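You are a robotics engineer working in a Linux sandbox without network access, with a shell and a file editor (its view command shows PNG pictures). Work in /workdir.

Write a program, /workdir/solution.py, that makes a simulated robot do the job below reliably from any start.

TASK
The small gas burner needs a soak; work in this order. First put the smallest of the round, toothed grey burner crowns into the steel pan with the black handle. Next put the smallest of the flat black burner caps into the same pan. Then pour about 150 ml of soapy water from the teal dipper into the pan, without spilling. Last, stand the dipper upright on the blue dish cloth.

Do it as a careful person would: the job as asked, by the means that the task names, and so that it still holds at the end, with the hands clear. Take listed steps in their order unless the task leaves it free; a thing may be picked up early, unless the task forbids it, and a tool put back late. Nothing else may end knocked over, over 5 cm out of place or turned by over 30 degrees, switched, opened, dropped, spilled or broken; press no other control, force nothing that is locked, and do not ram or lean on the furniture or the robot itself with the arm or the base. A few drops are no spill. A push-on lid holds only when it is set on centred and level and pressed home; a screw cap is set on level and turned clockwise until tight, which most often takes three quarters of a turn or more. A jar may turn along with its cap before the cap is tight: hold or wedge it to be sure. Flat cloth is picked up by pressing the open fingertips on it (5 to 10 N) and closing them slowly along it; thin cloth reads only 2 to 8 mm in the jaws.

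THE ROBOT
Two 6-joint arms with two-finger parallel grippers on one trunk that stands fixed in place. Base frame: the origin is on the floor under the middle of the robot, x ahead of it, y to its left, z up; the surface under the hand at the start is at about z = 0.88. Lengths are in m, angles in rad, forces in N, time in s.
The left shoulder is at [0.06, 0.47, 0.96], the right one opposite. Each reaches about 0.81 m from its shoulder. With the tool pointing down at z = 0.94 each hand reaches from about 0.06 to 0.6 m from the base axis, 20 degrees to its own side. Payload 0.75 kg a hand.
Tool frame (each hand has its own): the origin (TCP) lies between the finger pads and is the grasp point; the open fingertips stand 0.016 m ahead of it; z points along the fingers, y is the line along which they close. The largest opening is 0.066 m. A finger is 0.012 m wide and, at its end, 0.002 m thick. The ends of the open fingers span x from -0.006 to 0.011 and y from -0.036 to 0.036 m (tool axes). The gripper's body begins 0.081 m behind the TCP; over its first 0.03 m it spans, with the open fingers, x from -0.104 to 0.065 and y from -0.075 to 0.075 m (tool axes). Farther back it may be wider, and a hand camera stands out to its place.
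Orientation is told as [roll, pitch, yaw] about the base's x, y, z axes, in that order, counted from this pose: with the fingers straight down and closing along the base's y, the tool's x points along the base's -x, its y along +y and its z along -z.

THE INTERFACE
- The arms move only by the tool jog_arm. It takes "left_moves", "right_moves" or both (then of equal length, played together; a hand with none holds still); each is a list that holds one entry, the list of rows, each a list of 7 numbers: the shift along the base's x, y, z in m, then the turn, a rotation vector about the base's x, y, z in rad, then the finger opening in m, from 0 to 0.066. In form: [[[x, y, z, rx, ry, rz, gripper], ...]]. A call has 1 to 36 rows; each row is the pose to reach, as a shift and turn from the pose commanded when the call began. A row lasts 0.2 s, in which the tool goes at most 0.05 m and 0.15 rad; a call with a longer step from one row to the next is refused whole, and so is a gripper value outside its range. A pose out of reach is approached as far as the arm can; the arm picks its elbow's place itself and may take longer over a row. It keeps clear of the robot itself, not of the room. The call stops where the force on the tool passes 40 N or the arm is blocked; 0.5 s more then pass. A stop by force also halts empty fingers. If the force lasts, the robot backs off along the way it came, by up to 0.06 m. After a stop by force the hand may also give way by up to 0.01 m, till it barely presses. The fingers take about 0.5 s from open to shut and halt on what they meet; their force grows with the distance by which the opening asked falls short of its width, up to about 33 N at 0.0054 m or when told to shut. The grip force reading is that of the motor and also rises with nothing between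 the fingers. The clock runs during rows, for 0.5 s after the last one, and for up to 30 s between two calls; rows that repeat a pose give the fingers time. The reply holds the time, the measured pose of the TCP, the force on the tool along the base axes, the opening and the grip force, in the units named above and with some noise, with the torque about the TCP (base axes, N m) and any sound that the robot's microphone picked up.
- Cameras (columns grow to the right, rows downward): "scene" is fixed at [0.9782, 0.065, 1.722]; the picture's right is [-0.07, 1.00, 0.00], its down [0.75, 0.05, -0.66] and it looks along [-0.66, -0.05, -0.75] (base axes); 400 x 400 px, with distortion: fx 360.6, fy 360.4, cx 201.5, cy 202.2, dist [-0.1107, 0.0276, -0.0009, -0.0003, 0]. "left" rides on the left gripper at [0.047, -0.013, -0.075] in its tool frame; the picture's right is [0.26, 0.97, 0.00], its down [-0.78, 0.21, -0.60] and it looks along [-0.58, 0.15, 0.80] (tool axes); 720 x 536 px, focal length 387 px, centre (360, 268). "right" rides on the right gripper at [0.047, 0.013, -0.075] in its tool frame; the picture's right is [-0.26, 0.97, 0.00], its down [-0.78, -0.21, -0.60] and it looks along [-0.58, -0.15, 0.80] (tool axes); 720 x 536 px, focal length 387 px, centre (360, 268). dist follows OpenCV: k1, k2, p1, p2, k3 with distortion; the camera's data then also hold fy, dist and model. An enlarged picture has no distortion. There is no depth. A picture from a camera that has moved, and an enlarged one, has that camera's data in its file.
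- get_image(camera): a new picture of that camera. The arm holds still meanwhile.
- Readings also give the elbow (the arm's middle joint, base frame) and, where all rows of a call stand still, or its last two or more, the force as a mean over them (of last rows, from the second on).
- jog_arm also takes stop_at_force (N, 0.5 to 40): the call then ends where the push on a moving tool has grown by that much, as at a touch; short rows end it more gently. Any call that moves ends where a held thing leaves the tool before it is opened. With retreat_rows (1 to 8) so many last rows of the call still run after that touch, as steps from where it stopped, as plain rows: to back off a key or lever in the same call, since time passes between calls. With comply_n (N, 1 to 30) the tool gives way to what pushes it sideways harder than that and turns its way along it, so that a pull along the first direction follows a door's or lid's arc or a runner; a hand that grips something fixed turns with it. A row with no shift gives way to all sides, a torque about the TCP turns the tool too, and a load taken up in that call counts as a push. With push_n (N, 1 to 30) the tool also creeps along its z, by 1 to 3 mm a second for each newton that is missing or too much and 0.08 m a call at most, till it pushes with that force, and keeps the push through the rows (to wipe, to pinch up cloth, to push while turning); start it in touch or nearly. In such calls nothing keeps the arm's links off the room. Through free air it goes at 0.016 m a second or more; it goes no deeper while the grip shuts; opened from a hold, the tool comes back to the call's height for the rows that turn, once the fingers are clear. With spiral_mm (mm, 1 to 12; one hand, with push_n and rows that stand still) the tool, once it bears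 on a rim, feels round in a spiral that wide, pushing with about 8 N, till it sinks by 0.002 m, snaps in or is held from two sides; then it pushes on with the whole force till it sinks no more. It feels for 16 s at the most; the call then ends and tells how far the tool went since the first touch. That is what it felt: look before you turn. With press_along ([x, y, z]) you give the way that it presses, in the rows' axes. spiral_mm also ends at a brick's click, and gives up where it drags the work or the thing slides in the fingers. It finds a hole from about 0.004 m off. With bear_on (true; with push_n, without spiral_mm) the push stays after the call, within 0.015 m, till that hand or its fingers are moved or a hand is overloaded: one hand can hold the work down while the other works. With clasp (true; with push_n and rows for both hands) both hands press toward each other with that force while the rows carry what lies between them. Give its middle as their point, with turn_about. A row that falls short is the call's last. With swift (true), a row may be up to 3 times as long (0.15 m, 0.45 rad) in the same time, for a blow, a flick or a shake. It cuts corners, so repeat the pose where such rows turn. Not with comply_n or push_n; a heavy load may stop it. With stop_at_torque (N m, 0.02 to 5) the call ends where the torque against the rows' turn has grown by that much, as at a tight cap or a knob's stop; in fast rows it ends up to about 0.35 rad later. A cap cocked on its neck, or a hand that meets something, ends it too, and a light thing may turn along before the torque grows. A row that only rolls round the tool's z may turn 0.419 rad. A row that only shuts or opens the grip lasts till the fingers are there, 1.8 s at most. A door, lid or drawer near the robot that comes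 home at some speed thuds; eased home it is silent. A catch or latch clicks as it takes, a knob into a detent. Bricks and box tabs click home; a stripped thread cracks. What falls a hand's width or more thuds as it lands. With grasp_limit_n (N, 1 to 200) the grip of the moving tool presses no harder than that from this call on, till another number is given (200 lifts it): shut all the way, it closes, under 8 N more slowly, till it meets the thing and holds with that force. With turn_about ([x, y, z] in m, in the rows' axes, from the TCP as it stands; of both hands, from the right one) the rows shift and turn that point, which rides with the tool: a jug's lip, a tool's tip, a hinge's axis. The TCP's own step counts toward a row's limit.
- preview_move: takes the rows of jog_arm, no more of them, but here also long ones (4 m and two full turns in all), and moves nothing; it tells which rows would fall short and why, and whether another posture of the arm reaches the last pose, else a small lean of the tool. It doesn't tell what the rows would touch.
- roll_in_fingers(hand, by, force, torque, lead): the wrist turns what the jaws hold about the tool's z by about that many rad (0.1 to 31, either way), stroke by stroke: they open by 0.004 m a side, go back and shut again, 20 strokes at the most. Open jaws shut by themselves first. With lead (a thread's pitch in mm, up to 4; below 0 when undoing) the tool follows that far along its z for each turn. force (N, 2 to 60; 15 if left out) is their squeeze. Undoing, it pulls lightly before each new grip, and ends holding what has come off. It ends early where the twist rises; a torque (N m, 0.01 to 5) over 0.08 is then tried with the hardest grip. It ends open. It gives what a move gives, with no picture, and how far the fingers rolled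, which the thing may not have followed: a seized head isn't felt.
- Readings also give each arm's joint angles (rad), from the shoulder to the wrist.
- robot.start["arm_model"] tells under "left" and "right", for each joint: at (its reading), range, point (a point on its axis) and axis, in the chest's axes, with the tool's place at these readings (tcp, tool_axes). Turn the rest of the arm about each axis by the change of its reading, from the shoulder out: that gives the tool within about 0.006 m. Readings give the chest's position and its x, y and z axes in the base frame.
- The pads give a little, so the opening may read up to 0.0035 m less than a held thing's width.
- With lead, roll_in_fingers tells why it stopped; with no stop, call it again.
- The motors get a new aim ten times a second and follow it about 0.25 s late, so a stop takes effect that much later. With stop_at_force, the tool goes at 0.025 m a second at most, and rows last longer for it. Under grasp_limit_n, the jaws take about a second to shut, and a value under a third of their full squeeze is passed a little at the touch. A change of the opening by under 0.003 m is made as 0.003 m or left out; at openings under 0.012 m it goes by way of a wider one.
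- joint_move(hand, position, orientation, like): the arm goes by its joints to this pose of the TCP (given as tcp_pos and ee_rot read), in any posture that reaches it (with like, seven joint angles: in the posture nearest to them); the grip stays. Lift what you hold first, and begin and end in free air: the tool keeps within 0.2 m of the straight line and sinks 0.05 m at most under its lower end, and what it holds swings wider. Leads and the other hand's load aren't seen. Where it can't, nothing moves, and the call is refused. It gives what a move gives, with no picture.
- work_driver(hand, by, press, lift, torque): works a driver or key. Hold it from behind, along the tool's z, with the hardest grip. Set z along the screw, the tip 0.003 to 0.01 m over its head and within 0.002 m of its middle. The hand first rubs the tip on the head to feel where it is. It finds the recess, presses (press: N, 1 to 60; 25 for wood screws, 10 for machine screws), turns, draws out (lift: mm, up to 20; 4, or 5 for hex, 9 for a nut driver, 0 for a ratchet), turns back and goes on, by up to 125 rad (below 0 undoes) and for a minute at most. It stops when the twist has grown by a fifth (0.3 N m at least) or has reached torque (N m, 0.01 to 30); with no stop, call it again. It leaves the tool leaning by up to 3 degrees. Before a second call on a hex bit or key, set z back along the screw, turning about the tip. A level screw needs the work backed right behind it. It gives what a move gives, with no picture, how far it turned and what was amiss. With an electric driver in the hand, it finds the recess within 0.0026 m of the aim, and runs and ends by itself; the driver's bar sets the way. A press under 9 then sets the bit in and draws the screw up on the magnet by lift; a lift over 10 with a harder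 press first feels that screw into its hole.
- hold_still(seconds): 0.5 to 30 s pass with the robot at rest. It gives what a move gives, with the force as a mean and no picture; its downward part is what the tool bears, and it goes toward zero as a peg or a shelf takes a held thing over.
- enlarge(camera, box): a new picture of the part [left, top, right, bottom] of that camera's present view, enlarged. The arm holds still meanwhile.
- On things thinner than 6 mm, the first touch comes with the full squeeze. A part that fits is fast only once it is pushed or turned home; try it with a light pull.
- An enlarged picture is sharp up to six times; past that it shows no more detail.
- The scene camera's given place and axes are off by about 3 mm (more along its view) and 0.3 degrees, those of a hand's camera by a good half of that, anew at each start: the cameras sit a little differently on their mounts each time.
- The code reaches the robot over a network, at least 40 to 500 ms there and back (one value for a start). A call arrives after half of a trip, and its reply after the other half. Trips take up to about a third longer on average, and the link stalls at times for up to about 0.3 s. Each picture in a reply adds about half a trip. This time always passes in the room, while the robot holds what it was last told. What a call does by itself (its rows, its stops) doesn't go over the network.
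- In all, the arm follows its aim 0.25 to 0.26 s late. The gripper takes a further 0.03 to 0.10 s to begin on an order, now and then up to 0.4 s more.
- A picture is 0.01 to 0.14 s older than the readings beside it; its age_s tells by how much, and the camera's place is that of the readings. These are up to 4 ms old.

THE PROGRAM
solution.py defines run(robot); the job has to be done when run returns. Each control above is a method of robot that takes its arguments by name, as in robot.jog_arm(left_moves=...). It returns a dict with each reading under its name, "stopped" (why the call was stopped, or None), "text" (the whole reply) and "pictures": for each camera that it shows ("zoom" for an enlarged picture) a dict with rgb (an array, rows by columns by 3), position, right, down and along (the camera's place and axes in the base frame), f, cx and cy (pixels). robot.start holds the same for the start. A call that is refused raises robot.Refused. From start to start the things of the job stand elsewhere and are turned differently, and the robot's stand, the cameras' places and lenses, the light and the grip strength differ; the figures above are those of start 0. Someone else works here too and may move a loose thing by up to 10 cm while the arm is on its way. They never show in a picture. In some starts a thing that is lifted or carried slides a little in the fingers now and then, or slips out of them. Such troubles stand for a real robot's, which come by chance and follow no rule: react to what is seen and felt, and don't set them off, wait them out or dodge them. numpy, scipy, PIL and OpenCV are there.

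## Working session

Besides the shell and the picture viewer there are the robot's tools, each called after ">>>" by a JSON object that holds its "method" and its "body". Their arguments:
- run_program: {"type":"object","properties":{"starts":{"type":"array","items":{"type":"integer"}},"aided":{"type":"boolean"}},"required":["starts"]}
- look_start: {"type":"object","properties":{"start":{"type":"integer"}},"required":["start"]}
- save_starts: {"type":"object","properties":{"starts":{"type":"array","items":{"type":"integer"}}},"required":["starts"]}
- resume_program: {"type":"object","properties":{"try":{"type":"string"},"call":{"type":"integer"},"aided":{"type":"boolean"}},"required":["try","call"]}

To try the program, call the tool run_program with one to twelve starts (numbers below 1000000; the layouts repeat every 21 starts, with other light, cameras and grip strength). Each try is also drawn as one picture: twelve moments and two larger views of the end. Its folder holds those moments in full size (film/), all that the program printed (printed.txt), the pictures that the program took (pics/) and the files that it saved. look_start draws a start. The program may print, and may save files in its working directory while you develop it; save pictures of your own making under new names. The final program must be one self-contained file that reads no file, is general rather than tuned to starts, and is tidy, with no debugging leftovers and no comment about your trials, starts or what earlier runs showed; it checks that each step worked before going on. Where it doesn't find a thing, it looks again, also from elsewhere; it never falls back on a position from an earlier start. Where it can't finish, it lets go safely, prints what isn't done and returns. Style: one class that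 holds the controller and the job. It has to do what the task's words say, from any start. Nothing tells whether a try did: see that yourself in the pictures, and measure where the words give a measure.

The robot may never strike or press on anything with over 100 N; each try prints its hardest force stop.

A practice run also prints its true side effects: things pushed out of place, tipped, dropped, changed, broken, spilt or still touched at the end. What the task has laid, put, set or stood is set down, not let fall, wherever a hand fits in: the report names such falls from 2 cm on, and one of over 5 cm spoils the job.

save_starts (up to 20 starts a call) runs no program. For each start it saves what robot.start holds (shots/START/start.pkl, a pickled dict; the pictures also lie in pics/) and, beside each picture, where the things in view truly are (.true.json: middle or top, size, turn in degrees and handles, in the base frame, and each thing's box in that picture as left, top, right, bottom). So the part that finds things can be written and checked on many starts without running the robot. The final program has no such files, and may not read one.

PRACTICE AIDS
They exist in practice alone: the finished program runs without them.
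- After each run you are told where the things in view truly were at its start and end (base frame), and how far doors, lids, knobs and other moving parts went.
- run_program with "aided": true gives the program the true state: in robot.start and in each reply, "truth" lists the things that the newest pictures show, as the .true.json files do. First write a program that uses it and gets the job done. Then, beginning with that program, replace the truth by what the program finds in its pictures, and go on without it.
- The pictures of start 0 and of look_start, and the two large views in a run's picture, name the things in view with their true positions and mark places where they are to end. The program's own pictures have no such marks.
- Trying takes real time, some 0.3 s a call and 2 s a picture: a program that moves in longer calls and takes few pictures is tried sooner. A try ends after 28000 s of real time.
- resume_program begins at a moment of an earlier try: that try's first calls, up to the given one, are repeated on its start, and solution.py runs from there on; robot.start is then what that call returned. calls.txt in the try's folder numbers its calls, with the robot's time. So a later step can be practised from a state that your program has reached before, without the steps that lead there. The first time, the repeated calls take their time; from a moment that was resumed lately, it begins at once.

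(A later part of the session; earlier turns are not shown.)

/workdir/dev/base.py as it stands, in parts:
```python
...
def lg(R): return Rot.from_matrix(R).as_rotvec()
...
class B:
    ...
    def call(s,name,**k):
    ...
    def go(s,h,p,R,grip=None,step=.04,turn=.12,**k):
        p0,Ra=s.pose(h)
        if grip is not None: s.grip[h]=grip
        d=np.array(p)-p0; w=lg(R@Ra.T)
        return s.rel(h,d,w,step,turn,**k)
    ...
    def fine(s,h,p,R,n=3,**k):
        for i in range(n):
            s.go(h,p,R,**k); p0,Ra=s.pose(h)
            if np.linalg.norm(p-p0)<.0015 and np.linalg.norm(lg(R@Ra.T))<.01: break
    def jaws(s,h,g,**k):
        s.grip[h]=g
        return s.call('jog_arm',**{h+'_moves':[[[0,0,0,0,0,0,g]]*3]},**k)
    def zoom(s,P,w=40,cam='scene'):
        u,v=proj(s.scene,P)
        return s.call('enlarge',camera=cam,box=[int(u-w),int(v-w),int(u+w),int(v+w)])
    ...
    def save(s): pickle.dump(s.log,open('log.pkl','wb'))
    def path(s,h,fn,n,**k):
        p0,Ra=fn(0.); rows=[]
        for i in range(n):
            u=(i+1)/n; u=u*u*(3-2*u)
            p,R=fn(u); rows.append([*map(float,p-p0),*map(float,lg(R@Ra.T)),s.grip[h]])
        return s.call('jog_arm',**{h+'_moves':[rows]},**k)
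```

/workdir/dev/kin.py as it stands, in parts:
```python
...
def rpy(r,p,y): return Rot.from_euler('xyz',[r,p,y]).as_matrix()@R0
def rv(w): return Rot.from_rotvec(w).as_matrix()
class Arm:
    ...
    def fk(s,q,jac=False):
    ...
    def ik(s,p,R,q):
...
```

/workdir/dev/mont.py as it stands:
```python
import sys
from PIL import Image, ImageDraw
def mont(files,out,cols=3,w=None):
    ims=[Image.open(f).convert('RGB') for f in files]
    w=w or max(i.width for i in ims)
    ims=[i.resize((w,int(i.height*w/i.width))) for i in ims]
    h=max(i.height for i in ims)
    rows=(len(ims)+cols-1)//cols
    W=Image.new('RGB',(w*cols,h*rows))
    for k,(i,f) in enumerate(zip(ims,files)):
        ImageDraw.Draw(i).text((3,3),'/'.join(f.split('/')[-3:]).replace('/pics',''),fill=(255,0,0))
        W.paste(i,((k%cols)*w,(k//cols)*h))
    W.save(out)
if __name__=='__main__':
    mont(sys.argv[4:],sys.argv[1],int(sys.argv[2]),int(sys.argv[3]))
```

>>> {"method": "run_program", "body": {"starts": [0,1,6], "aided": true}}

```text
start 0: the program ran to its end; ended at 100 s after 86 calls; force stops 0; side effects: none; picture: runs/008_start0/film.png
truly, at the start (base frame, m): small burner crown middle [0.314, -0.317, 0.89], turned 63.0 degrees; milk pan middle [0.342, -0.009, 0.929], turned -171.0 degrees; small burner cap middle [0.344, -0.175, 0.882], turned -70.0 degrees; water dipper middle [0.38, 0.265, 0.925], turned 96.0 degrees; dish cloth middle [0.628, 0.113, 0.881], its own corners [[0.521, 0.21, 0.881], [0.529, 0.013, 0.881], [0.728, 0.02, 0.881], [0.72, 0.217, 0.881]], 100% lying open
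truly, at the end (base frame, m): small burner crown middle [0.314, -0.317, 0.89], turned 63.0 degrees; milk pan middle [0.342, -0.009, 0.929], turned -171.0 degrees; small burner cap middle [0.344, -0.175, 0.882], turned -70.0 degrees; water dipper middle [0.38, 0.265, 0.925], turned 96.0 degrees; dish cloth middle [0.628, 0.113, 0.881], its own corners [[0.521, 0.21, 0.881], [0.529, 0.013, 0.881], [0.728, 0.02, 0.881], [0.72, 0.217, 0.881]], 100% lying open; soap bar middle [0.659, -0.357, 0.893], turned -36.0 degrees; wok burner crown middle [0.672, -0.253, 0.891], turned -90.0 degrees; wok burner ring middle [0.615, -0.528, 0.883], turned -90.0 degrees
truly, parts that move: cleaning cupboard door turns from 0 (shut) to 108 (open) degrees: 0 at the start, 0 to 0 on the way, 0 at the end

start 1: the program ran to its end; ended at 107 s after 76 calls; force stops 0; side effects: none; picture: runs/008_start1/film.png
truly, at the start (base frame, m): small burner crown middle [0.343, -0.26, 0.89], turned -119.0 degrees; milk pan middle [0.515, -0.063, 0.929], turned 0.0 degrees; small burner cap middle [0.465, -0.196, 0.882], turned 151.0 degrees; water dipper middle [0.33, 0.219, 0.925], turned -104.0 degrees; dish cloth middle [0.628, 0.113, 0.881], its own corners [[0.521, 0.21, 0.881], [0.529, 0.013, 0.881], [0.728, 0.02, 0.881], [0.72, 0.217, 0.881]], 100% lying open
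truly, at the end (base frame, m): small burner crown middle [0.343, -0.26, 0.89], turned -119.0 degrees; milk pan middle [0.515, -0.063, 0.929], turned 0.0 degrees; small burner cap middle [0.465, -0.196, 0.882], turned 151.0 degrees; water dipper middle [0.33, 0.219, 0.925], turned -104.0 degrees; dish cloth middle [0.628, 0.113, 0.881], its own corners [[0.521, 0.21, 0.881], [0.529, 0.013, 0.881], [0.728, 0.02, 0.881], [0.72, 0.217, 0.881]], 100% lying open

start 6: the program ran to its end; ended at 80 s after 76 calls; force stops 0; side effects: none; picture: runs/008_start6/film.png
truly, at the start (base frame, m): small burner crown middle [0.343, -0.082, 0.89], turned -143.0 degrees; milk pan middle [0.515, 0.036, 0.929], turned 0.0 degrees; small burner cap middle [0.479, -0.231, 0.882], turned 126.0 degrees; water dipper middle [0.348, 0.298, 0.925], turned -11.0 degrees; dish cloth middle [0.628, 0.213, 0.881], its own corners [[0.521, 0.309, 0.881], [0.529, 0.113, 0.881], [0.728, 0.12, 0.881], [0.72, 0.317, 0.881]], 100% lying open
truly, at the end (base frame, m): small burner crown middle [0.343, -0.082, 0.89], turned -143.0 degrees; milk pan middle [0.515, 0.036, 0.929], turned 0.0 degrees; small burner cap middle [0.561, -0.237, 0.882], turned 126.0 degrees; water dipper middle [0.348, 0.298, 0.925], turned -11.0 degrees; dish cloth middle [0.628, 0.213, 0.881], its own corners [[0.521, 0.309, 0.881], [0.529, 0.113, 0.881], [0.728, 0.12, 0.881], [0.72, 0.317, 0.881]], 100% lying open
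```

```bash
cd /workdir; python3 dev/mont.py /tmp/a.png 2 600 runs/008_start0/pics/*zoom.png; cat > dev/t4.py <<'EOF'
import pickle,json,sys
sys.path.insert(0,'dev')
from kin import *
np.set_printoptions(precision=1,suppress=True,linewidth=180)
for r in ['008_start0','008_start1']:
    L=pickle.load(open(f'runs/{r}/log.pkl','rb')); cm=pickle.load(open(f'runs/{r}/cm.pkl','rb'))
    A=Arm(L[0][2],'right'); qp=A.at
    for i,p,R in cm[:26]:
        o=L[i][2]; q=np.array(o['right_joint angles'])[A.idx]
        qc,e=A.ik(p,R,q); _,_,J,_=A.fk(q,True)
        print(i,'dq',(qc-qp)*57.3,'err mrad',(q-qc)*1000,'tau',J.T@np.r_[o['right_force'],o['right_torque']],'dp',(o['right_tcp_pos']-p)*1000); qp=qc
EOF
python3 dev/t4.py
```

```text
1 dq [-10.6 -12.5  34.4  -0.  -22.6 -10.6] err mrad [ 3.7 18.3 -4.6  2.4  6.1 -0.8] tau [ 0.3 -0.3 -5.   0.2 -3.4  0. ] dp [-0.4  2.7 -5.6]
3 dq [-0.8  0.8  8.5  0.  -9.3 -0.8] err mrad [ 2.1 -0.6  2.8  2.4  4.6 -2.2] tau [ 0.2 -1.1 -4.2  0.1 -2.3  0. ] dp [-2.3 -0.5 -0.5]
5 dq [-0.8  2.3  6.6  0.  -8.9 -0.8] err mrad [  1.1 -25.5   5.8   2.4   6.6  -4.1] tau [ 0.6 -2.2 -2.3  0.3 -0.3  0. ] dp [-2.7 -1.9  8.3]
7 dq [-0.6  2.8  4.   0.  -6.8 -0.6] err mrad [  1.1 -25.4   9.2   2.4   2.   -5. ] tau [-0.2 -2.8 -2.8 -0.1 -0.4  0. ] dp [-2.6 -1.1  7.4]
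9 dq [-0.3  1.7  1.6  0.  -3.3 -0.3] err mrad [ -0.4 -27.1  11.8   2.4   2.2  -4.6] tau [ 0.1 -2.6 -2.5  0.  -0.2  0. ] dp [-2.5 -1.9  8.2]
11 dq [ -0.3  -6.6  -6.7  -0.   13.3 -40.4] err mrad [-6.6 11.9 20.5 13.9 -0.8 -8. ] tau [ 0.3  3.4  2.7  0.1 -0.2  0. ] dp [ -3.3  -3.  -11. ]
13 dq [ 2.2  3.2 -4.4  0.   1.1 82.5] err mrad [ -0.7 -24.5  26.6  -7.8  -5.7  -1.9] tau [-0.6  1.   4.1 -0.2  2.6 -0. ] dp [-3.2 -5.6  2.4]
15 dq [ 17.6   2.9 -14.3 -16.6  16.   16. ] err mrad [  1.2 -24.   30.5  -5.5 -11.9  -1.3] tau [-1.2  1.3  5.2  0.4  3.1 -0.1] dp [-2.  -4.7  1.2]
17 dq [-16.8 -31.1  35.9  13.7 -26.3 -94.9] err mrad [ -6.1   8.5 -10.8  12.5  14.8  -9.4] tau [ 0.4 -0.5 -4.7  0.1 -2.8 -0. ] dp [-0.3  0.4  0.3]
19 dq [ 17.   10.9 -14.1 -12.9  13.3  57.1] err mrad [ -1.6 -28.1  21.    3.9  -6.7 -13.7] tau [-0.8  1.2  5.3  0.5  2.7  0. ] dp [-2.7 -5.3  3. ]
21 dq [-18.4  19.6 -10.7  15.8  -2.1  61.3] err mrad [ 10.8 -16.7  15.3 -21.6  14.3   4.5] tau [ 0.5  1.6  5.8  0.2  3.7 -0.1] dp [-5.1 -5.2  3.1]
23 dq [  -3.2   -6.7    3.3   -0.1    3.5 -152.2] err mrad [-11.5  24.6  -7.   21.3  17.1  -5.9] tau [ 0.4  0.5 -3.   0.2 -2.7  0. ] dp [-0.2 -0.  -6.8]
25 dq [-10.5 -22.2  13.5   0.    8.8  58.3] err mrad [-11.9   8.4 -11.9   9.6   7.2 -20.3] tau [ 0.1  0.  -4.6  0.1 -3.2 -0. ] dp [1.9 0.1 1.5]
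27 dq [-0.9  1.2  8.5 -0.  -9.7 -0.9] err mrad [-10.7 -12.  -12.9   9.6  20.7 -12. ] tau [ 0.4 -1.1 -2.9  0.2 -0.8  0.1] dp [-1.2 -1.9  7.6]
29 dq [-0.8  2.8  7.   0.  -9.8 -0.8] err mrad [-10.1 -31.1  -3.4   9.6  19.2 -12.3] tau [ 0.4 -1.7 -1.8  0.2  0.2  0. ] dp [-3.3 -2.6  9.9]
31 dq [-0.6  3.5  4.6  0.  -8.  -0.6] err mrad [-10.9 -30.7  -1.   11.5  16.4 -17.1] tau [ 0.3 -1.7 -2.2  0.1 -0.1  0. ] dp [-2.  -2.4  9.1]
33 dq [-0.3  2.1  1.9  0.  -4.1 -0.3] err mrad [ -8.4 -33.2   0.5  11.5  17.4 -16.6] tau [ 0.5 -1.8 -2.5  0.2 -0.3 -0. ] dp [-2.1 -1.8  9.7]
35 dq [ -1.2  -7.4  -8.7  -0.   16.1 -41.3] err mrad [-17.7   7.4   1.6  21.1  19.6 -20.1] tau [ 0.4  2.2  2.2  0.3 -0.5 -0. ] dp [-3.5 -2.7 -2.7]
37 dq [ 3.9  2.4 -2.3  0.1 -0.1 84.1] err mrad [ -2.3 -28.7  15.4  -5.8   7.5  -5.5] tau [-0.5  1.4  5.4 -0.3  2.7 -0. ] dp [-4.9 -4.9  3.7]
39 dq [ 25.8  -2.1  -8.2 -16.9  13.3  25.5] err mrad [ -2.3 -18.4  15.8  -2.5   1.7 -10.1] tau [-0.5  0.7  3.4  0.5  1.4  0. ] dp [-2.  -5.2  1.2]
41 dq [ -37.8  -25.5   18.6   22.1  -12.5 -117.8] err mrad [-36.4   8.3 -21.2  29.3  25.5 -36. ] tau [ 0.1 -0.5 -4.   0.4 -2.5  0. ] dp [ 0.4 -1.5  5.3]
43 dq [ 34.8   6.1  -6.9 -19.6   7.8  74.4] err mrad [-10.1 -27.7   6.6   9.9   3.5 -17.9] tau [-0.7  0.8  4.2  0.2  1.6  0. ] dp [-3.2 -4.9  3.3]
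45 dq [-23.   23.8  -5.8  14.4  -8.7  57.8] err mrad [ 11.  -20.9  10.9 -21.7  14.7   4.8] tau [ 0.4  1.   4.7  0.2  2.7 -0. ] dp [-5.2 -4.3  3.4]
47 dq [  -6.    -5.4   -0.5   -0.1    5.9 -155. ] err mrad [-20.5  17.   -5.3  21.5  30.1 -18.9] tau [ 0.1  2.2  2.8 -0.1 -0.1  0. ] dp [-2.6 -2.5 -3.3]
49 dq [ -8.3   8.1 -12.6  12.2  -7.8  31. ] err mrad [-15.9  -8.8   3.3  21.5  23.9 -28.4] tau [ 0.7  1.2  5.3 -0.4  3.4 -0. ] dp [-4.9 -3.5  2.2]
51 dq [ 45.7  -1.3  -2.4 -15.1  11.9  21.2] err mrad [-21.8 -23.   13.5  21.7   5.2 -18.8] tau [-0.4  0.9  4.7 -0.1  2.3 -0. ] dp [-0.4 -6.6  3.3]
1 dq [-13.8  13.3  -3.2   0.3 -10.7 -13.8] err mrad [  3.4 -13.4  22.   -2.4  -1.9   2.2] tau [ 0.   3.3  7.  -0.1  4.9  0.1] dp [-3.6 -1.6 -0.6]
3 dq [-0.5 -0.3 10.2 -0.  -9.9 -0.5] err mrad [ 1.8 -7.4  3.8 -0.4 -0.7  0.7] tau [ 0.3 -2.5 -3.7  0.  -1.7  0. ] dp [-1.2  0.2  2. ]
5 dq [-0.5  1.5  7.1 -0.  -8.7 -0.5] err mrad [  2.  -17.4   8.8  -0.3  -3.6   1.9] tau [ 0.5 -3.1 -2.9  0.1 -0.6  0. ] dp [-1.9 -0.5  5.6]
7 dq [-0.4  2.3  4.1 -0.  -6.3 -0.4] err mrad [  1.1 -22.1  19.    1.7  -6.2   0.1] tau [ 0.4 -2.8 -2.9  0.1 -0.7 -0. ] dp [-2.6 -1.2  5.4]
9 dq [-0.2  1.4  1.6  0.  -3.  -0.2] err mrad [  0.6 -24.1  17.9   1.7  -7.1  -0.4] tau [ 0.4 -3.3 -3.   0.1 -0.6 -0. ] dp [-2.5 -1.   5.9]
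11 dq [ -0.6  -5.2  -7.1  -0.   12.3 -40.7] err mrad [-4.6 28.7 17.2 12.2 -1.3 -2.8] tau [ 0.3  4.1  2.9  0.  -0.  -0. ] dp [ -2.5  -0.8 -18. ]
13 dq [ 2.3  3.  -4.8  0.   1.8 82.5] err mrad [  2.  -20.8  32.8  -5.7 -10.9  -1.1] tau [-0.4  2.2  6.1 -0.1  4.   0. ] dp [-3.6 -4.   0.6]
15 dq [ 15.4  -2.5  -6.3 -17.4   8.8  12.9] err mrad [-1.9 20.2 27.4 -1.4 -9.  -3.6] tau [-0.1  3.9  3.4  0.7  0.7 -0. ] dp [  0.7  -1.1 -17.2]
17 dq [-20.  -26.4  36.2  20.  -26.8 -98.1] err mrad [ -8.7  15.8  -3.2  14.6   5.4 -11.7] tau [ 0.  -0.6 -5.4  0.  -3.7 -0. ] dp [ 1.3  0.2 -5.6]
19 dq [ 16.2   5.2  -9.7 -15.4   9.9  57.3] err mrad [ -5.6 -17.7  19.6   7.2  -7.3  -8.5] tau [-0.8  1.8  5.9  0.4  3.2  0. ] dp [-2.8 -4.   0.4]
21 dq [-11.7  26.6 -25.   12.8   9.9  67.9] err mrad [  7.8 -20.   34.7 -19.6  -7.9  -0.3] tau [ 0.2  2.7  7.   0.   4.6 -0. ] dp [-4.6 -3.4  0. ]
23 dq [  -3.4   -6.     3.9   -0.1    2.1 -152.4] err mrad [-5.6 36.2 -2.6 14.6 16.1 -0.7] tau [ 0.7  2.  -0.9  0.3 -2.2  0. ] dp [ -0.6   0.2 -16.1]
25 dq [  7.1 -28.4  27.1   0.1   1.3  75.9] err mrad [ -8.1  11.5  -3.7   9.6  -3.1 -10.3] tau [-0.1 -0.6 -5.1  0.  -3.5 -0.1] dp [ 2.9  1.3 -2.7]
27 dq [-0.8  1.1  8.4 -0.  -9.4 -0.8] err mrad [-2.8 -8.2  0.3  9.6  5.7 -4.9] tau [ 0.  -1.  -3.4  0.2 -1.4  0. ] dp [-1.9 -0.4  3.1]
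29 dq [-0.8  2.6  6.7 -0.  -9.3 -0.8] err mrad [ -1.  -27.5   1.    9.6   6.2  -7.1] tau [ 0.5 -1.9 -2.4  0.4 -0.2  0. ] dp [-2.9 -0.7  8.4]
31 dq [-0.6  3.1  4.3  0.  -7.4 -0.6] err mrad [ -2.3 -28.2   5.8   8.6   6.2  -8.3] tau [ 0.3 -2.1 -2.5  0.2 -0.3  0. ] dp [-2.7 -0.8  8.6]
33 dq [-0.3  1.9  1.8  0.  -3.7 -0.3] err mrad [ -2.1 -28.6   8.2   8.6   4.1  -8. ] tau [ 0.2 -2.1 -2.6  0.1 -0.3  0. ] dp [-2.4 -0.8  8. ]
35 dq [ -0.8  -6.9  -7.7  -0.   14.7 -40.9] err mrad [-6.8 12.6 17.1 14.2  0.9 -9. ] tau [ 0.2  3.1  3.   0.1 -0.1  0. ] dp [-3.3 -1.7 -9.2]
37 dq [ 3.   2.6 -3.   0.   0.4 83.2] err mrad [  1.2 -24.1  23.   -7.7  -0.7   4.2] tau [-0.4  1.2  5.3 -0.1  2.9  0. ] dp [-4.3 -5.   2.1]
39 dq [ 21.3  -0.8  -9.3 -16.9  13.2  20.7] err mrad [ 2.1 -5.4 12.6 -3.6  2.2  2.3] tau [-0.7  1.6  4.4  0.5  1.8 -0.1] dp [-1.5 -3.1 -1.5]
41 dq [ -26.6  -27.    25.    18.7  -18.2 -106.5] err mrad [-13.1   7.6 -12.   18.9  12.3 -16.7] tau [ 0.3 -0.8 -4.7  0.2 -2.9 -0. ] dp [0.8 0.7 1.9]
43 dq [ 24.6   7.7  -9.3 -16.5   9.7  65.1] err mrad [ -1.2 -21.9  14.3   2.7  -2.   -7.1] tau [-0.6  1.1  5.   0.5  2.1 -0. ] dp [-2.6 -4.4  1.3]
45 dq [-19.6  22.4  -9.1  14.7  -4.4  60.4] err mrad [ 16.  -20.   19.7 -23.6  13.1   8. ] tau [ 0.1  1.7  6.  -0.   3.4 -0.1] dp [-6.7 -4.2  1.8]
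47 dq [  -4.6   -5.7    0.9   -0.1    4.9 -153.5] err mrad [-7.4 17.3 -0.7 16.6 13.1 -5.6] tau [ 0.4  1.6 -0.4  0.3 -1.5  0. ] dp [-1.3 -0.1 -5.7]
49 dq [-14.6  -2.1  -2.2  12.2  -8.   24.7] err mrad [ -9.3  18.2  10.9  12.5  19.  -16.4] tau [ 0.3  2.7  2.7 -0.3  0.7 -0.1] dp [ -2.4  -2.1 -10.2]
51 dq [ 45.6  -1.4  -2.3 -15.1  11.9  21.2] err mrad [ -8.8 -18.8  13.9  14.7   1.7  -3.7] tau [-0.4  1.3  5.4 -0.   2.6 -0. ] dp [-1.9 -5.1  1.8]
```

View /tmp/a.png

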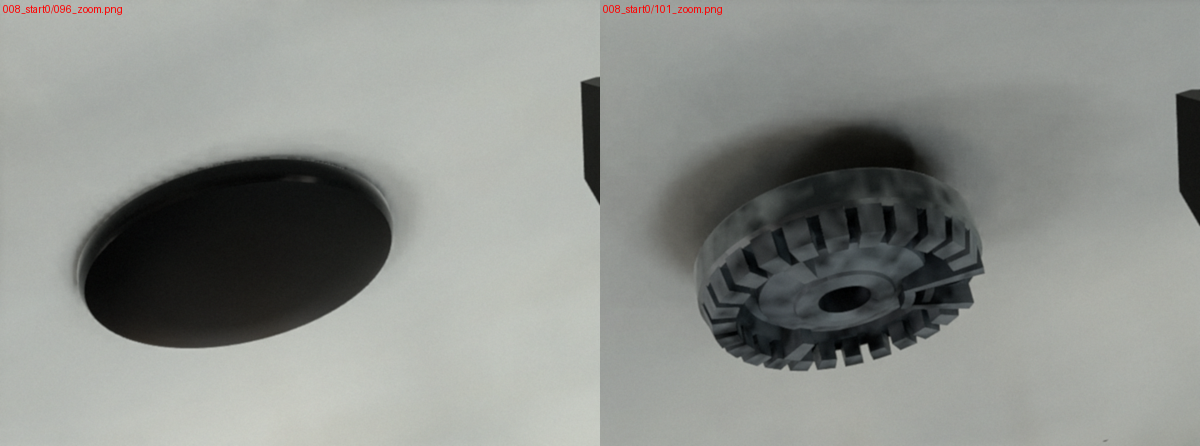

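```bash
cd /workdir; cat > dev/t5.py <<'EOF'
import pickle,json,sys,cv2
sys.path.insert(0,'dev')
from kin import *
np.set_printoptions(precision=1,suppress=True,linewidth=180)
a=np.linspace(0,2*np.pi,72,endpoint=False); ring=np.c_[np.cos(a),np.sin(a),0*a]
SH={'small burner cap':[(.027,0),(.027,.003),(.025,.005)],'small burner crown':[(.0235,.008),(.0235,.014),(.021,.02)]}
SH={k:np.vstack([ring*r+[0,0,z] for r,z in v]) for k,v in SH.items()}
def cam(c): return c['position'],np.c_[c['right'],c['down'],c['along']]
def proj(c,P,pos=None,M=None):
    if pos is None: pos,M=cam(c)
    d=(P-pos)@M
    return d[...,:2]/d[...,2:]*c['f']+[c['cx'],c['cy']]
N=ring[::3,:2]
def blobs(c):
    g=cv2.cvtColor(c['rgb'],cv2.COLOR_RGB2GRAY)
    bg=np.percentile(g[:200],60)
    m=(g<bg*.55).astype(np.uint8); m=cv2.morphologyEx(m,cv2.MORPH_CLOSE,np.ones((5,5)))
    out=[]
    for k in cv2.findContours(m,cv2.RETR_EXTERNAL,cv2.CHAIN_APPROX_NONE)[0]:
        k=k[:,0]
        if len(k)<50 or k.min()<2 or k[:,0].max()>717 or k[:,1].max()>533: continue
        e=cv2.fitEllipse(k)
        if cv2.contourArea(k)>.93*np.pi*e[1][0]*e[1][1]/4 and cv2.contourArea(cv2.convexHull(k))<1.08*cv2.contourArea(k): out.append(k+.5)
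    return out
def load(r):
    L=pickle.load(open(f'runs/{r}/log.pkl','rb')); obs=[]
    for i,(n,k,o) in enumerate(L):
        if n=='jog_arm' or n=='start': last=o
        if n=='get_image':
            c=o['pictures']['right']; T={t['name']:t for t in o['truth']}; B=blobs(c)
            for nm in SH:
                if nm not in T: continue
                C=np.array(T[nm]['centre'])*[1,1,0]+[0,0,.88]
                if (C-c['position'])@c['along']<.03: continue
                u=proj(c,SH[nm]+C); hp=(u@N.T).max(0); w=hp[:12]+hp[12:]
                for k in B:
                    h=(k@N.T).max(0)+.5
                    if np.linalg.norm(k.mean(0)-u.mean(0))<60 and abs(np.log((h[:12]+h[12:]).mean()/w.mean()))<.2:
                        obs.append(dict(i=i,c=c,nm=nm,C=C,h=h,o=last))
    return L,obs
if __name__=='__main__':
  for r in ['008_start0','008_start1','008_start6']:
    L,obs=load(r); A=Arm(L[0][2],'right')
    print(r,len(obs))
    def model(x,ob,mode):
        o=ob['o']; c=ob['c']; pos,M=cam(c); p=np.array(o['right_tcp_pos']); R=rpy(*o['right_ee_rot'])
        q=np.array(o['right_joint angles'])[A.idx]
        lp=R.T@(pos-p)+x[0:3]*.002; lM=rv(x[3:6]*.003)@R.T@M
        if 'J' in mode:
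            p0,Ra=A.fk(q); dq=x[6:12]*.03
            if 'F' in mode:
                _,_,J,P=A.fk(q,True); 
                dq=dq+np.r_[0,x[18]*.05*(np.linalg.norm((P[4]-P[1])[:2])-.35),x[19]*.05*(np.linalg.norm((P[4]-P[2])[:2])-.25),x[20]*.05*J[2,3],x[21]*.05*J[2,4],x[22]*.05*(R[2,1])]
            p1,Rb=A.fk(q+dq); p=p+p1-p0; R=Rb@Ra.T@R
        if 'T' in mode: R=R@rv(x[12:15]*.05); p=p+x[15:18]*.01
        return p,R,p+R@lp,R@lM
    for mode in ['','T','J','JF','JT','JFT']:
        def res(x):
            r=[]
            for ob in obs:
                p,R,pos,M=model(x,ob,mode); u=proj(ob['c'],SH[ob['nm']]+ob['C'],pos,M)
                r.append(((u@N.T).max(0)-ob['h'])/ob['c']['f']*np.linalg.norm(ob['C']-pos)*1000)
            return np.r_[np.concatenate(r),x*2]
        f=least_squares(res,np.zeros(23),loss='soft_l1')
        print('  ',mode,'rms mm',np.sqrt(np.mean(f.fun[:-23]**2)).round(2),'cam',f.x[:3]*2,f.x[3:6]*.17,'dq',f.x[6:12]*1.72,'T',f.x[12:15]*2.86,f.x[15:18]*10,f.x[18:])
    for ob in obs[::4]:
        p,R,_,_=model(f.x,ob,mode); o=ob['o']
        print('       ',o['right_tcp_pos'],(p-o['right_tcp_pos'])*1000,np.degrees(Rot.from_matrix(R@rpy(*o['right_ee_rot']).T).as_rotvec()))
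EOF
python3 dev/t5.py
```

```text
008_start0 41
    rms mm 8.24 cam [ 3.   1.  11.2] [-0.3 -3.3 -0.4] dq [0. 0. 0. 0. 0. 0.] T [0. 0. 0.] [0. 0. 0.] [0. 0. 0. 0. 0.]
   T rms mm 5.1 cam [ 7.3 -6.7  2.6] [ 0.  0. -0.] dq [-0. -0.  0.  0.  0. -0.] T [-1.  -2.9 -0.7] [ 9.5  8.5 -2.6] [0. 0. 0. 0. 0.]
   J rms mm 1.66 cam [-1.8 -3.9  1.5] [-0.   0.4  0. ] dq [ 1.9 -2.4  2.5 -1.8 -4.   0.3] T [0. 0. 0.] [0. 0. 0.] [0. 0. 0. 0. 0.]
   JF rms mm 1.49 cam [-0.5 -4.1  2.6] [-0.1  0.   0. ] dq [ 1.9 -2.2  2.  -1.9 -3.7  0.1] T [ 0.  0. -0.] [ 0.  0. -0.] [ 0.2  2.2 -1.6  0.8  0.5]
   JT rms mm 1.31 cam [-1.2 -3.2  1.2] [0. 0. 0.] dq [ 0.6 -0.4  0.4 -1.9 -3.5 -0.2] T [ 0.1  0.3 -0.4] [-11.4   0.4   0.5] [0. 0. 0. 0. 0.]
   JFT rms mm 1.29 cam [-0.9 -3.4  2. ] [0. 0. 0.] dq [ 0.7 -0.3  0.4 -1.9 -3.4 -0.2] T [ 0.   0.2 -0.4] [-11.2   0.4   1.7] [-0.2  0.3 -0.3  0.   0.1]
        [0.3136, -0.1723, 1.0764] [-3.2  6.8  2.1] [ 1.3 -3.4  1.2]
        [0.3263, -0.1769, 0.9903] [-3.3  6.6  2.5] [ 1.2 -3.4  1.7]
        [0.327, -0.169, 1.0044] [-3.3  6.8  2.5] [ 1.4 -3.5  1.6]
        [0.2448, -0.1803, 1.0854] [-5.5  9.3  4.7] [ 2.  -2.8  2.1]
        [0.2859, -0.3169, 1.0915] [-1.   3.2  1.2] [ 0.3 -3.6  1.1]
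        [0.303, -0.3194, 0.9591] [-1.4  3.3  1.7] [ 0.2 -3.6  2. ]
        [0.2449, -0.2657, 1.0734] [-3.3  8.2  2.6] [ 1.8 -2.9  2.3]
        [0.3057, -0.3036, 1.0134] [-1.4  3.8  1.6] [ 0.6 -3.7  1.7]
        [0.2911, -0.3607, 1.0743] [-0.8  0.5  2.4] [-0.7 -3.6  0.9]
        [0.2136, -0.2066, 1.1152] [-4.1  8.3  2.6] [ 2.1 -3.   1.4]
        [0.2624, -0.3103, 0.9348] [-8.3 12.4  3. ] [ 1.8 -1.3  3.9]
008_start1 48
    rms mm 7.42 cam [-3.1 -3.  -0.7] [-2.1  2.2 -1.3] dq [0. 0. 0. 0. 0. 0.] T [0. 0. 0.] [0. 0. 0.] [0. 0. 0. 0. 0.]
   T rms mm 4.53 cam [-9.7 -7.7  0.5] [0. 0. 0.] dq [-0. -0.  0.  0.  0.  0.] T [-2.4  2.8 -0.4] [-8.9  9.   0.9] [0. 0. 0. 0. 0.]
   J rms mm 1.23 cam [-1.2 -0.1  3.4] [ 0.1 -0.  -0. ] dq [-1.3 -0.5  0.2  3.4 -0.  -1.4] T [0. 0. 0.] [0. 0. 0.] [0. 0. 0. 0. 0.]
   JF rms mm 1.22 cam [-1.4  0.   4.6] [ 0.1  0.  -0. ] dq [-1.3 -0.7  0.3  3.4  0.  -1.4] T [ 0. -0.  0.] [ 0. -0. -0.] [ 0.1  0.1 -0.6  0.1  0.3]
   JT rms mm 1.22 cam [-1.1  0.2  3.5] [-0. -0. -0.] dq [-1.1 -0.5  0.1  3.5  0.  -0.3] T [ 0.2 -0.1 -1. ] [ 0.5 -2.2 -1.3] [0. 0. 0. 0. 0.]
   JFT rms mm 1.21 cam [-1.   0.1  2.8] [-0. -0. -0.] dq [-1.1 -0.6  0.2  3.5  0.1 -0.3] T [ 0.1 -0.1 -1.1] [ 0.9 -1.6 -2.2] [ 0.   0.2 -0.1  0.5  0.1]
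        [0.4314, -0.1976, 1.0814] [-2.2 -0.5  1.9] [2.8 1.5 1.1]
        [0.4565, -0.197, 0.9279] [-0.8 -0.1  2.2] [ 2.9  1.4 -0.6]
        [0.3986, -0.1406, 1.047] [-2.5 -2.  -1.6] [2.  2.7 0.5]
        [0.4573, -0.1817, 1.002] [-1.6 -0.4  2. ] [2.9 1.8 0.3]
        [0.3186, -0.2604, 1.0431] [-3.8  1.7  0.7] [2.8 1.7 0. ]
        [0.3313, -0.2608, 0.9586] [-2.5  1.5  0.9] [ 2.7  1.5 -0.9]
        [0.3249, -0.2534, 1.0121] [-3.5  1.5  0.7] [ 2.7  1.8 -0.3]
        [0.2439, -0.2644, 1.0917] [-6.  -0.5 -3.1] [1.7 2.6 0.4]
        [0.3873, -0.3086, 1.0621] [-1.2  2.2  3.4] [ 3.2  0.2 -0. ]
        [0.254, -0.2592, 1.1302] [-5.3  0.4 -0.5] [2.4 2.3 1. ]
        [0.2139, -0.2063, 1.114] [-5.6 -1.2 -1.1] [1.6 2.8 0.8]
        [0.3697, -0.1407, 1.0773] [-2.1 -1.6  1.1] [2.4 2.4 1.2]
008_start6 40
    rms mm 10.54 cam [2.5 0.6 6.4] [-3.8 -0.9  0.4] dq [0. 0. 0. 0. 0. 0.] T [0. 0. 0.] [0. 0. 0.] [0. 0. 0. 0. 0.]
   T rms mm 6.97 cam [ -1.2 -14.6  -5.1] [-0. -0.  0.] dq [-0.  0.  0.  0.  0.  0.] T [-3.1  0.  -0.1] [-5.7 23.6 -6.9] [0. 0. 0. 0. 0.]
   J rms mm 2.63 cam [ 5.3 -2.9 -0.3] [-0.2 -0.3  0. ] dq [-0.   0.1 -0.3  2.5 -1.8 -0.3] T [0. 0. 0.] [0. 0. 0.] [0. 0. 0. 0. 0.]
   JF rms mm 2.57 cam [ 2.9 -1.1 -5.4] [ 0.1 -0.  -0. ] dq [ 0.2  0.1  0.5  2.2 -2.3 -0.2] T [ 0. -0.  0.] [-0.  0.  0.] [ 0.6 -1.2 -0.9  2.  -0.6]
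   JT rms mm 2.03 cam [ 1.9 -1.3  0.1] [0. 0. 0.] dq [-0.8  0.4 -0.7  2.1 -2.3 -0.2] T [-0.1  0.2 -0.6] [-11.7   0.5   1.1] [0. 0. 0. 0. 0.]
   JFT rms mm 2.03 cam [ 1.6 -1.   1.2] [0. 0. 0.] dq [-0.7  0.5 -0.5  2.  -2.5 -0.2] T [ 0.   0.2 -0.6] [-11.5   0.6   4.1] [ 0.1 -0.3 -1.  -0.3 -0.5]
        [0.4456, -0.2344, 1.0861] [-2.5  7.3  2.8] [ 2.9 -1.   0.5]
        [0.4701, -0.2333, 0.9273] [-2.2  6.5  2.6] [ 2.8 -1.1 -0.5]
        [0.3118, -0.086, 1.091] [-6.2 10.4  2.7] [3.1 0.4 0.5]
        [0.3254, -0.0842, 0.9967] [-6.  10.3  2.8] [ 3.1  0.4 -0.1]
        [0.3275, -0.0752, 1.0106] [-6.1 10.2  2.5] [3.2 0.4 0.1]
        [0.2445, -0.0864, 1.0908] [-9.9 11.4  2.2] [2.7 1.4 0.9]
        [0.3904, -0.3069, 1.0688] [-0.7  5.5  7.3] [ 2.3 -1.9 -0.3]
        [0.2543, -0.2589, 1.1299] [-6.5 11.2  3.7] [3.2 0.  0.5]
        [0.2139, -0.2074, 1.1161] [-9.3 12.1  4.1] [3.1 0.8 0.6]
        [0.3452, -0.1498, 1.0494] [-5.9 10.1  0.6] [3.2 0.4 0.2]
```

```bash
cd /workdir; python3 - <<'EOF'
import pickle
L=pickle.load(open('runs/008_start6/log.pkl','rb'))
p=None
for i,(n,k,o) in enumerate(L):
    if 'right_tcp_pos' in o: last=o
    for t in o.get('truth',[]):
        if t['name']=='small burner cap' and t['centre']!=p: p=t['centre']; print(i,n,last['time_s'],last['right_tcp_pos'],p)
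EOF
cat dev/base.py > solution.py; sed -n '/^class Arm/,$p' dev/kin.py >> solution.py; cat >> solution.py <<'EOF'
def run(robot):
    b=B(robot); h='right'; A=Arm(robot.start,h)
    c=b.scene; P=np.array([.52,-.17,.98])
    v=P-c['position']; v/=np.linalg.norm(v)
    y=np.cross([0,0,-1],v); y/=np.linalg.norm(y); y=y*np.sign(y[1]); z=np.cross(v,y); R=np.c_[v,y,z]
    print(R)
    b.fine(h,P,R); b.jaws(h,.054); b.zoom(P-z*.04,33)
    b.fine(h,P,R@rv([0,0,np.pi/2])); b.zoom(P-z*.04,33)
    b.fine(h,P,R@rv([0,0,-np.pi/2])); b.zoom(P-z*.04,33)
    # joint play
    for h,p,R in [('right',[.3,-.3,1.0],rpy(0,0,0)),('right',[.48,-.18,1.0],rpy(0,0,0)),('left',[.4,.35,1.05],rpy(0,-.5,-1))]:
        A=Arm(robot.start,h)
        b.go(h,np.array(p),R)
        qc=np.array(b.last[h+'_joint angles'])[A.idx]; q0=qc.copy()
        for s in [1]*5+[-1]*10+[1]*10:
            p0,Ra=A.fk(qc); qc=qc+s*np.array([1,1,-1,1,1,1])*.012; p1,Rb=A.fk(qc)
            b.call('jog_arm',**{h+'_moves':[[[*map(float,p1-p0),*map(float,lg(Rb@Ra.T)),b.grip[h]]]*2]})
            print(h,((qc-q0)*1000).round(),((np.array(b.last[h+'_joint angles'])[A.idx]-qc)*1000).round())
    b.save()
EOF
```

```text
0 start 0.0 [0.2696, -0.1077, 1.1645] [0.479, -0.231, 0.882]
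9 jog_arm 6.0 [0.4701, -0.2333, 0.9273] [0.485, -0.232, 0.882]
10 get_image 6.0 [0.4701, -0.2333, 0.9273] [0.494, -0.232, 0.882]
11 jog_arm 7.9 [0.4617, -0.2445, 0.9867] [0.561, -0.237, 0.882]
```

>>> {"method": "run_program", "body": {"starts": [0], "aided": true}}

```text
start 0: the program ran to its end; ended at 107 s after 91 calls; force stops 0; side effects: none; picture: runs/009_start0/film.png
truly, at the start (base frame, m): small burner crown middle [0.314, -0.317, 0.89], turned 63.0 degrees; milk pan middle [0.342, -0.009, 0.929], turned -171.0 degrees; small burner cap middle [0.344, -0.175, 0.882], turned -70.0 degrees; water dipper middle [0.38, 0.265, 0.925], turned 96.0 degrees; dish cloth middle [0.628, 0.113, 0.881], its own corners [[0.521, 0.21, 0.881], [0.529, 0.013, 0.881], [0.728, 0.02, 0.881], [0.72, 0.217, 0.881]], 100% lying open
truly, at the end (base frame, m): small burner crown middle [0.314, -0.317, 0.89], turned 63.0 degrees; milk pan middle [0.342, -0.009, 0.929], turned -171.0 degrees; small burner cap middle [0.344, -0.175, 0.882], turned -70.0 degrees; water dipper middle [0.38, 0.265, 0.925], turned 96.0 degrees; dish cloth middle [0.628, 0.113, 0.881], its own corners [[0.521, 0.21, 0.881], [0.529, 0.013, 0.881], [0.728, 0.02, 0.881], [0.72, 0.217, 0.881]], 100% lying open; wok burner crown middle [0.672, -0.253, 0.891], turned -90.0 degrees; top drawer middle [0.467, 0.375, 0.756], slid to 0.0 (shut 0.0, open 0.475); soap bar middle [0.659, -0.357, 0.893], turned -36.0 degrees; scouring sponge middle [0.774, -0.224, 0.89]; dish brush middle [0.68, 0.275, 0.9], turned -4.0 degrees; washing up bowl middle [0.685, 0.505, 0.955], turned 0.0 degrees; steel wool scourer middle [0.786, -0.318, 0.896]; wok burner ring middle [0.615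, -0.528, 0.883], turned -90.0 degrees; large burner crown middle [0.795, -0.406, 0.889], turned -153.0 degrees; second drawer middle [0.467, 0.375, 0.617], slid to 0.0 (shut 0.0, open 0.475)
truly, parts that move: top drawer slides from 0 (shut) to 475 (open) mm: 0 at the start, 0 to 0 on the way, 0 at the end; second drawer slides from 0 (shut) to 475 (open) mm: 0 at the start, 0 to 0 on the way, 0 at the end
0.   0.]
right [-36. -36.  36. -36. -36. -36.] [  1.  45. -20.   1.   8.   0.]
right [-48. -48.  48. -48. -48. -48.] [ -1.  45. -22.   3.   7.  -2.]
right [-60. -60.  60. -60. -60. -60.] [  3.  48. -25.  -3.   9.  -1.]
right [-48. -48.  48. -48. -48. -48.] [ -4.  36. -13.  -6.   6.  -7.]
right [-36. -36.  36. -36. -36. -36.] [-4. 22. -1. -6. -5. -6.]
right [-24. -24.  24. -24. -24. -24.] [-4. 10. -1. -4.  1. -5.]
right [-12. -12.  12. -12. -12. -12.] [-4.  2. -2. -5. -1. -3.]
right [0. 0. 0. 0. 0. 0.] [-5. -2.  2. -5. -2. -3.]
right [ 12.  12. -12.  12.  12.  12.] [-7. -3.  7. -3. -5. -3.]
right [ 24.  24. -24.  24.  24.  24.] [-3. -3.  3. -8. -3.  1.]
right [ 36.  36. -36.  36.  36.  36.] [-4. -1.  1. -4.  0. -4.]
right [ 48.  48. -48.  48.  48.  48.] [-3.  1. -1. -9.  0.  1.]
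right [ 60.  60. -60.  60.  60.  60.] [-4.  3. -5. -7.  6.  0.]
left [ 12.  12. -12.  12.  12.  12.] [ -8.   3.  12.   5.  -3. -17.]
left [ 24.  24. -24.  24.  24.  24.] [-4.  2. 14. -1. -8. -5.]
left [ 36.  36. -36.  36.  36.  36.] [ -4.  -0.  12.  -1.  -4. -10.]
left [ 48.  48. -48.  48.  48.  48.] [ -6.   6.  12.   2.  -1. -10.]
left [ 60.  60. -60.  60.  60.  60.] [ -5.  -1.  18.   6.  -9. -15.]
left [ 48.  48. -48.  48.  48.  48.] [-4. 13.  5. 11. -1. -8.]
left [ 36.  36. -36.  36.  36.  36.] [ -2.  25.  -4.   7.   6. -10.]
left [ 24.  24. -24.  24.  24.  24.] [-1. 33. -4.  6.  4. -5.]
left [ 12.  12. -12.  12.  12.  12.] [-3. 31.  2. 11.  0. -9.]
left [0. 0. 0. 0. 0. 0.] [-0. 31. -2.  5.  0. -5.]
left [-12. -12.  12. -12. -12. -12.] [-5. 31.  0.  8.  3. -7.]
left [-24. -24.  24. -24. -24. -24.] [ -3.  32.  -1.  10.   5. -13.]
left [-36. -36.  36. -36. -36. -36.] [-2. 32.  1.  8.  1. -9.]
left [-48. -48.  48. -48. -48. -48.] [-2. 28.  5.  8. -2. -8.]
left [-60. -60.  60. -60. -60. -60.] [ -4.  32.  -2.  11.  10. -12.]
left [-48. -48.  48. -48. -48. -48.] [ -7.  20.  10.   2.  -4. -17.]
left [-36. -36.  36. -36. -36. -36.] [ -7.   8.  15.   4.  -8. -15.]
left [-24. -24.  24. -24. -24. -24.] [ -7.   3.  13.   6.  -6. -14.]
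left [-12. -12.  12. -12. -12. -12.] [-5. -1. 16.  0. -9. -7.]
left [0. 0. 0. 0. 0. 0.] [ -8.  -0.  16.   7.  -7. -16.]
left [ 12.  12. -12.  12.  12.  12.] [ -6.   2.  14.   2.  -7. -17.]
left [ 24.  24. -24.  24.  24.  24.] [ -4.  -0.  15.   4. -10.  -8.]
left [ 36.  36. -36.  36.  36.  36.] [ -4.   2.  13.   1.  -8. -12.]
left [ 48.  48. -48.  48.  48.  48.] [ -6.   2.  17.  -1.  -8. -15.]
left [ 60.  60. -60.  60.  60.  60.] [ -7.  -5.  22.   4. -15. -13.]
```

```bash
cd /workdir; sed -n 4,42p runs/009_start0/printed.txt | awk 'NR%2==0'; python3 - <<'EOF'
import pickle,cv2,numpy as np
L=pickle.load(open('runs/009_start0/log.pkl','rb'))
ims=[]
for n,k,o in L:
    if n=='enlarge':
        c=o['pictures']['zoom']; d=(np.array([.52,-.17,.98])-c['position'])@c['along']; s=c['f']/d/1000
        im=cv2.resize(c['rgb'],None,fx=3/s,fy=3/s,interpolation=cv2.INTER_CUBIC); im=(255*(im/255.)**.6).astype(np.uint8)
        for t in range(0,im.shape[0],30):
            im[t,::3]=[255,0,0]; im[::3,t]=[255,0,0]
        ims.append(im[:480,:480])
cv2.imwrite('/tmp/a.png',np.hstack(ims)[...,::-1])
EOF
```

```text
   >> 11 None ['right hand out of reach, approached as far as the arm can: row 2 (row 2: joint 6 at its end (1 is at the shoulder); short by 0.002 m and 0.122 rad)']
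right [ 12.  12. -12.  12.  12.  12.] [  6. -12.  12.  -7.   6.   2.]
right [ 36.  36. -36.  36.  36.  36.] [  8. -26.  14. -12.   4.   4.]
right [ 60.  60. -60.  60.  60.  60.] [  5. -27.  13.  -6.   3.  -3.]
right [ 36.  36. -36.  36.  36.  36.] [10. -3. -6. -3. 13.  4.]
right [ 12.  12. -12.  12.  12.  12.] [ 9.  5. -5. -3. 16.  7.]
right [-12. -12.  12. -12. -12. -12.] [  9.   6. -10.  -2.  17.   1.]
right [-36. -36.  36. -36. -36. -36.] [ 7.  3. -6. -1. 17. -3.]
right [-60. -60.  60. -60. -60. -60.] [ 8. -3. -2. -3. 10. -5.]
right [-36. -36.  36. -36. -36. -36.] [  0. -29.  11.  -2.   7. -10.]
right [-12. -12.  12. -12. -12. -12.] [  4. -25.  11.  -7.   7.  -8.]
right [ 12.  12. -12.  12.  12.  12.] [  6. -26.  12. -10.   4.  -5.]
right [ 36.  36. -36.  36.  36.  36.] [  1. -28.  14.  -6.   3.  -5.]
right [ 60.  60. -60.  60.  60.  60.] [  3. -25.  13.  -8.   5.  -3.]
right [ 24.  24. -24.  24.  24.  24.] [-3. -3.  1. -6. -3. -1.]
right [ 48.  48. -48.  48.  48.  48.] [ -3.  -1.  -1. -11.  -1.   3.]
right [ 48.  48. -48.  48.  48.  48.] [ -3.  13. -15.  -1.  13.  -1.]
right [ 24.  24. -24.  24.  24.  24.] [  1.  37. -18.  -1.   5.  -3.]
right [0. 0. 0. 0. 0. 0.] [  2.  44. -21.  -3.  10.   6.]
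```

View /tmp/a.png

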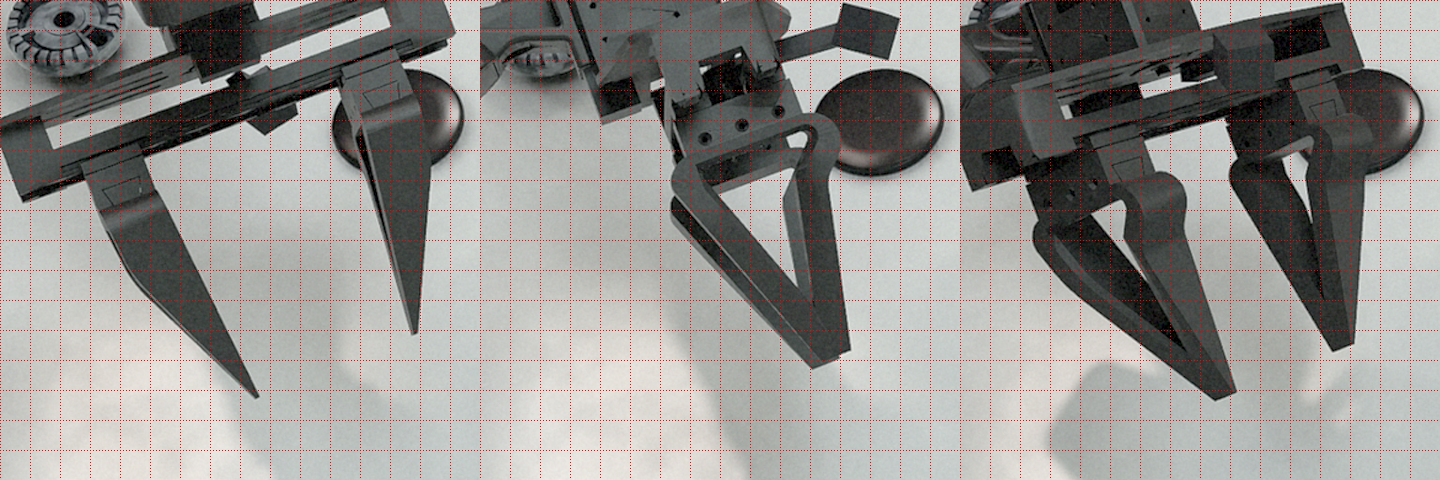

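```bash
cd /workdir; cat dev/base.py > solution.py; cat >> solution.py <<'EOF'
def run(robot):
    b=B(robot); c=b.scene
    def zoom(P,half):
        d=(np.array(P)-c['position']); z=d@c['along']; x=d@c['right']/z; y=d@c['down']/z; r2=x*x+y*y; k=1+c['dist'][0]*r2+c['dist'][1]*r2*r2
        u=c['cx']+c['f']*x*k; v=c['cy']+c['fy']*y*k; w=max(33,half*c['f']/z)
        try: b.call('enlarge',camera='scene',box=[int(u-w),int(v-w),int(u+w),int(v+w)])
        except robot.Refused as e: print('refused',e)
    for n,d,z in [('milk pan',.16,.925),('water dipper',.135,.94)]:
        t=b.T[n]; y=np.radians(t['yaw']); P=np.array(t['handles'][0])-d*np.array([np.cos(y),np.sin(y),0]); P[2]=z
        zoom(P,.1)
    for n in ['small burner cap','small burner crown']: zoom(b.T[n]['centre'],.05)
    b.save()
EOF
```

```text
(no output)
```

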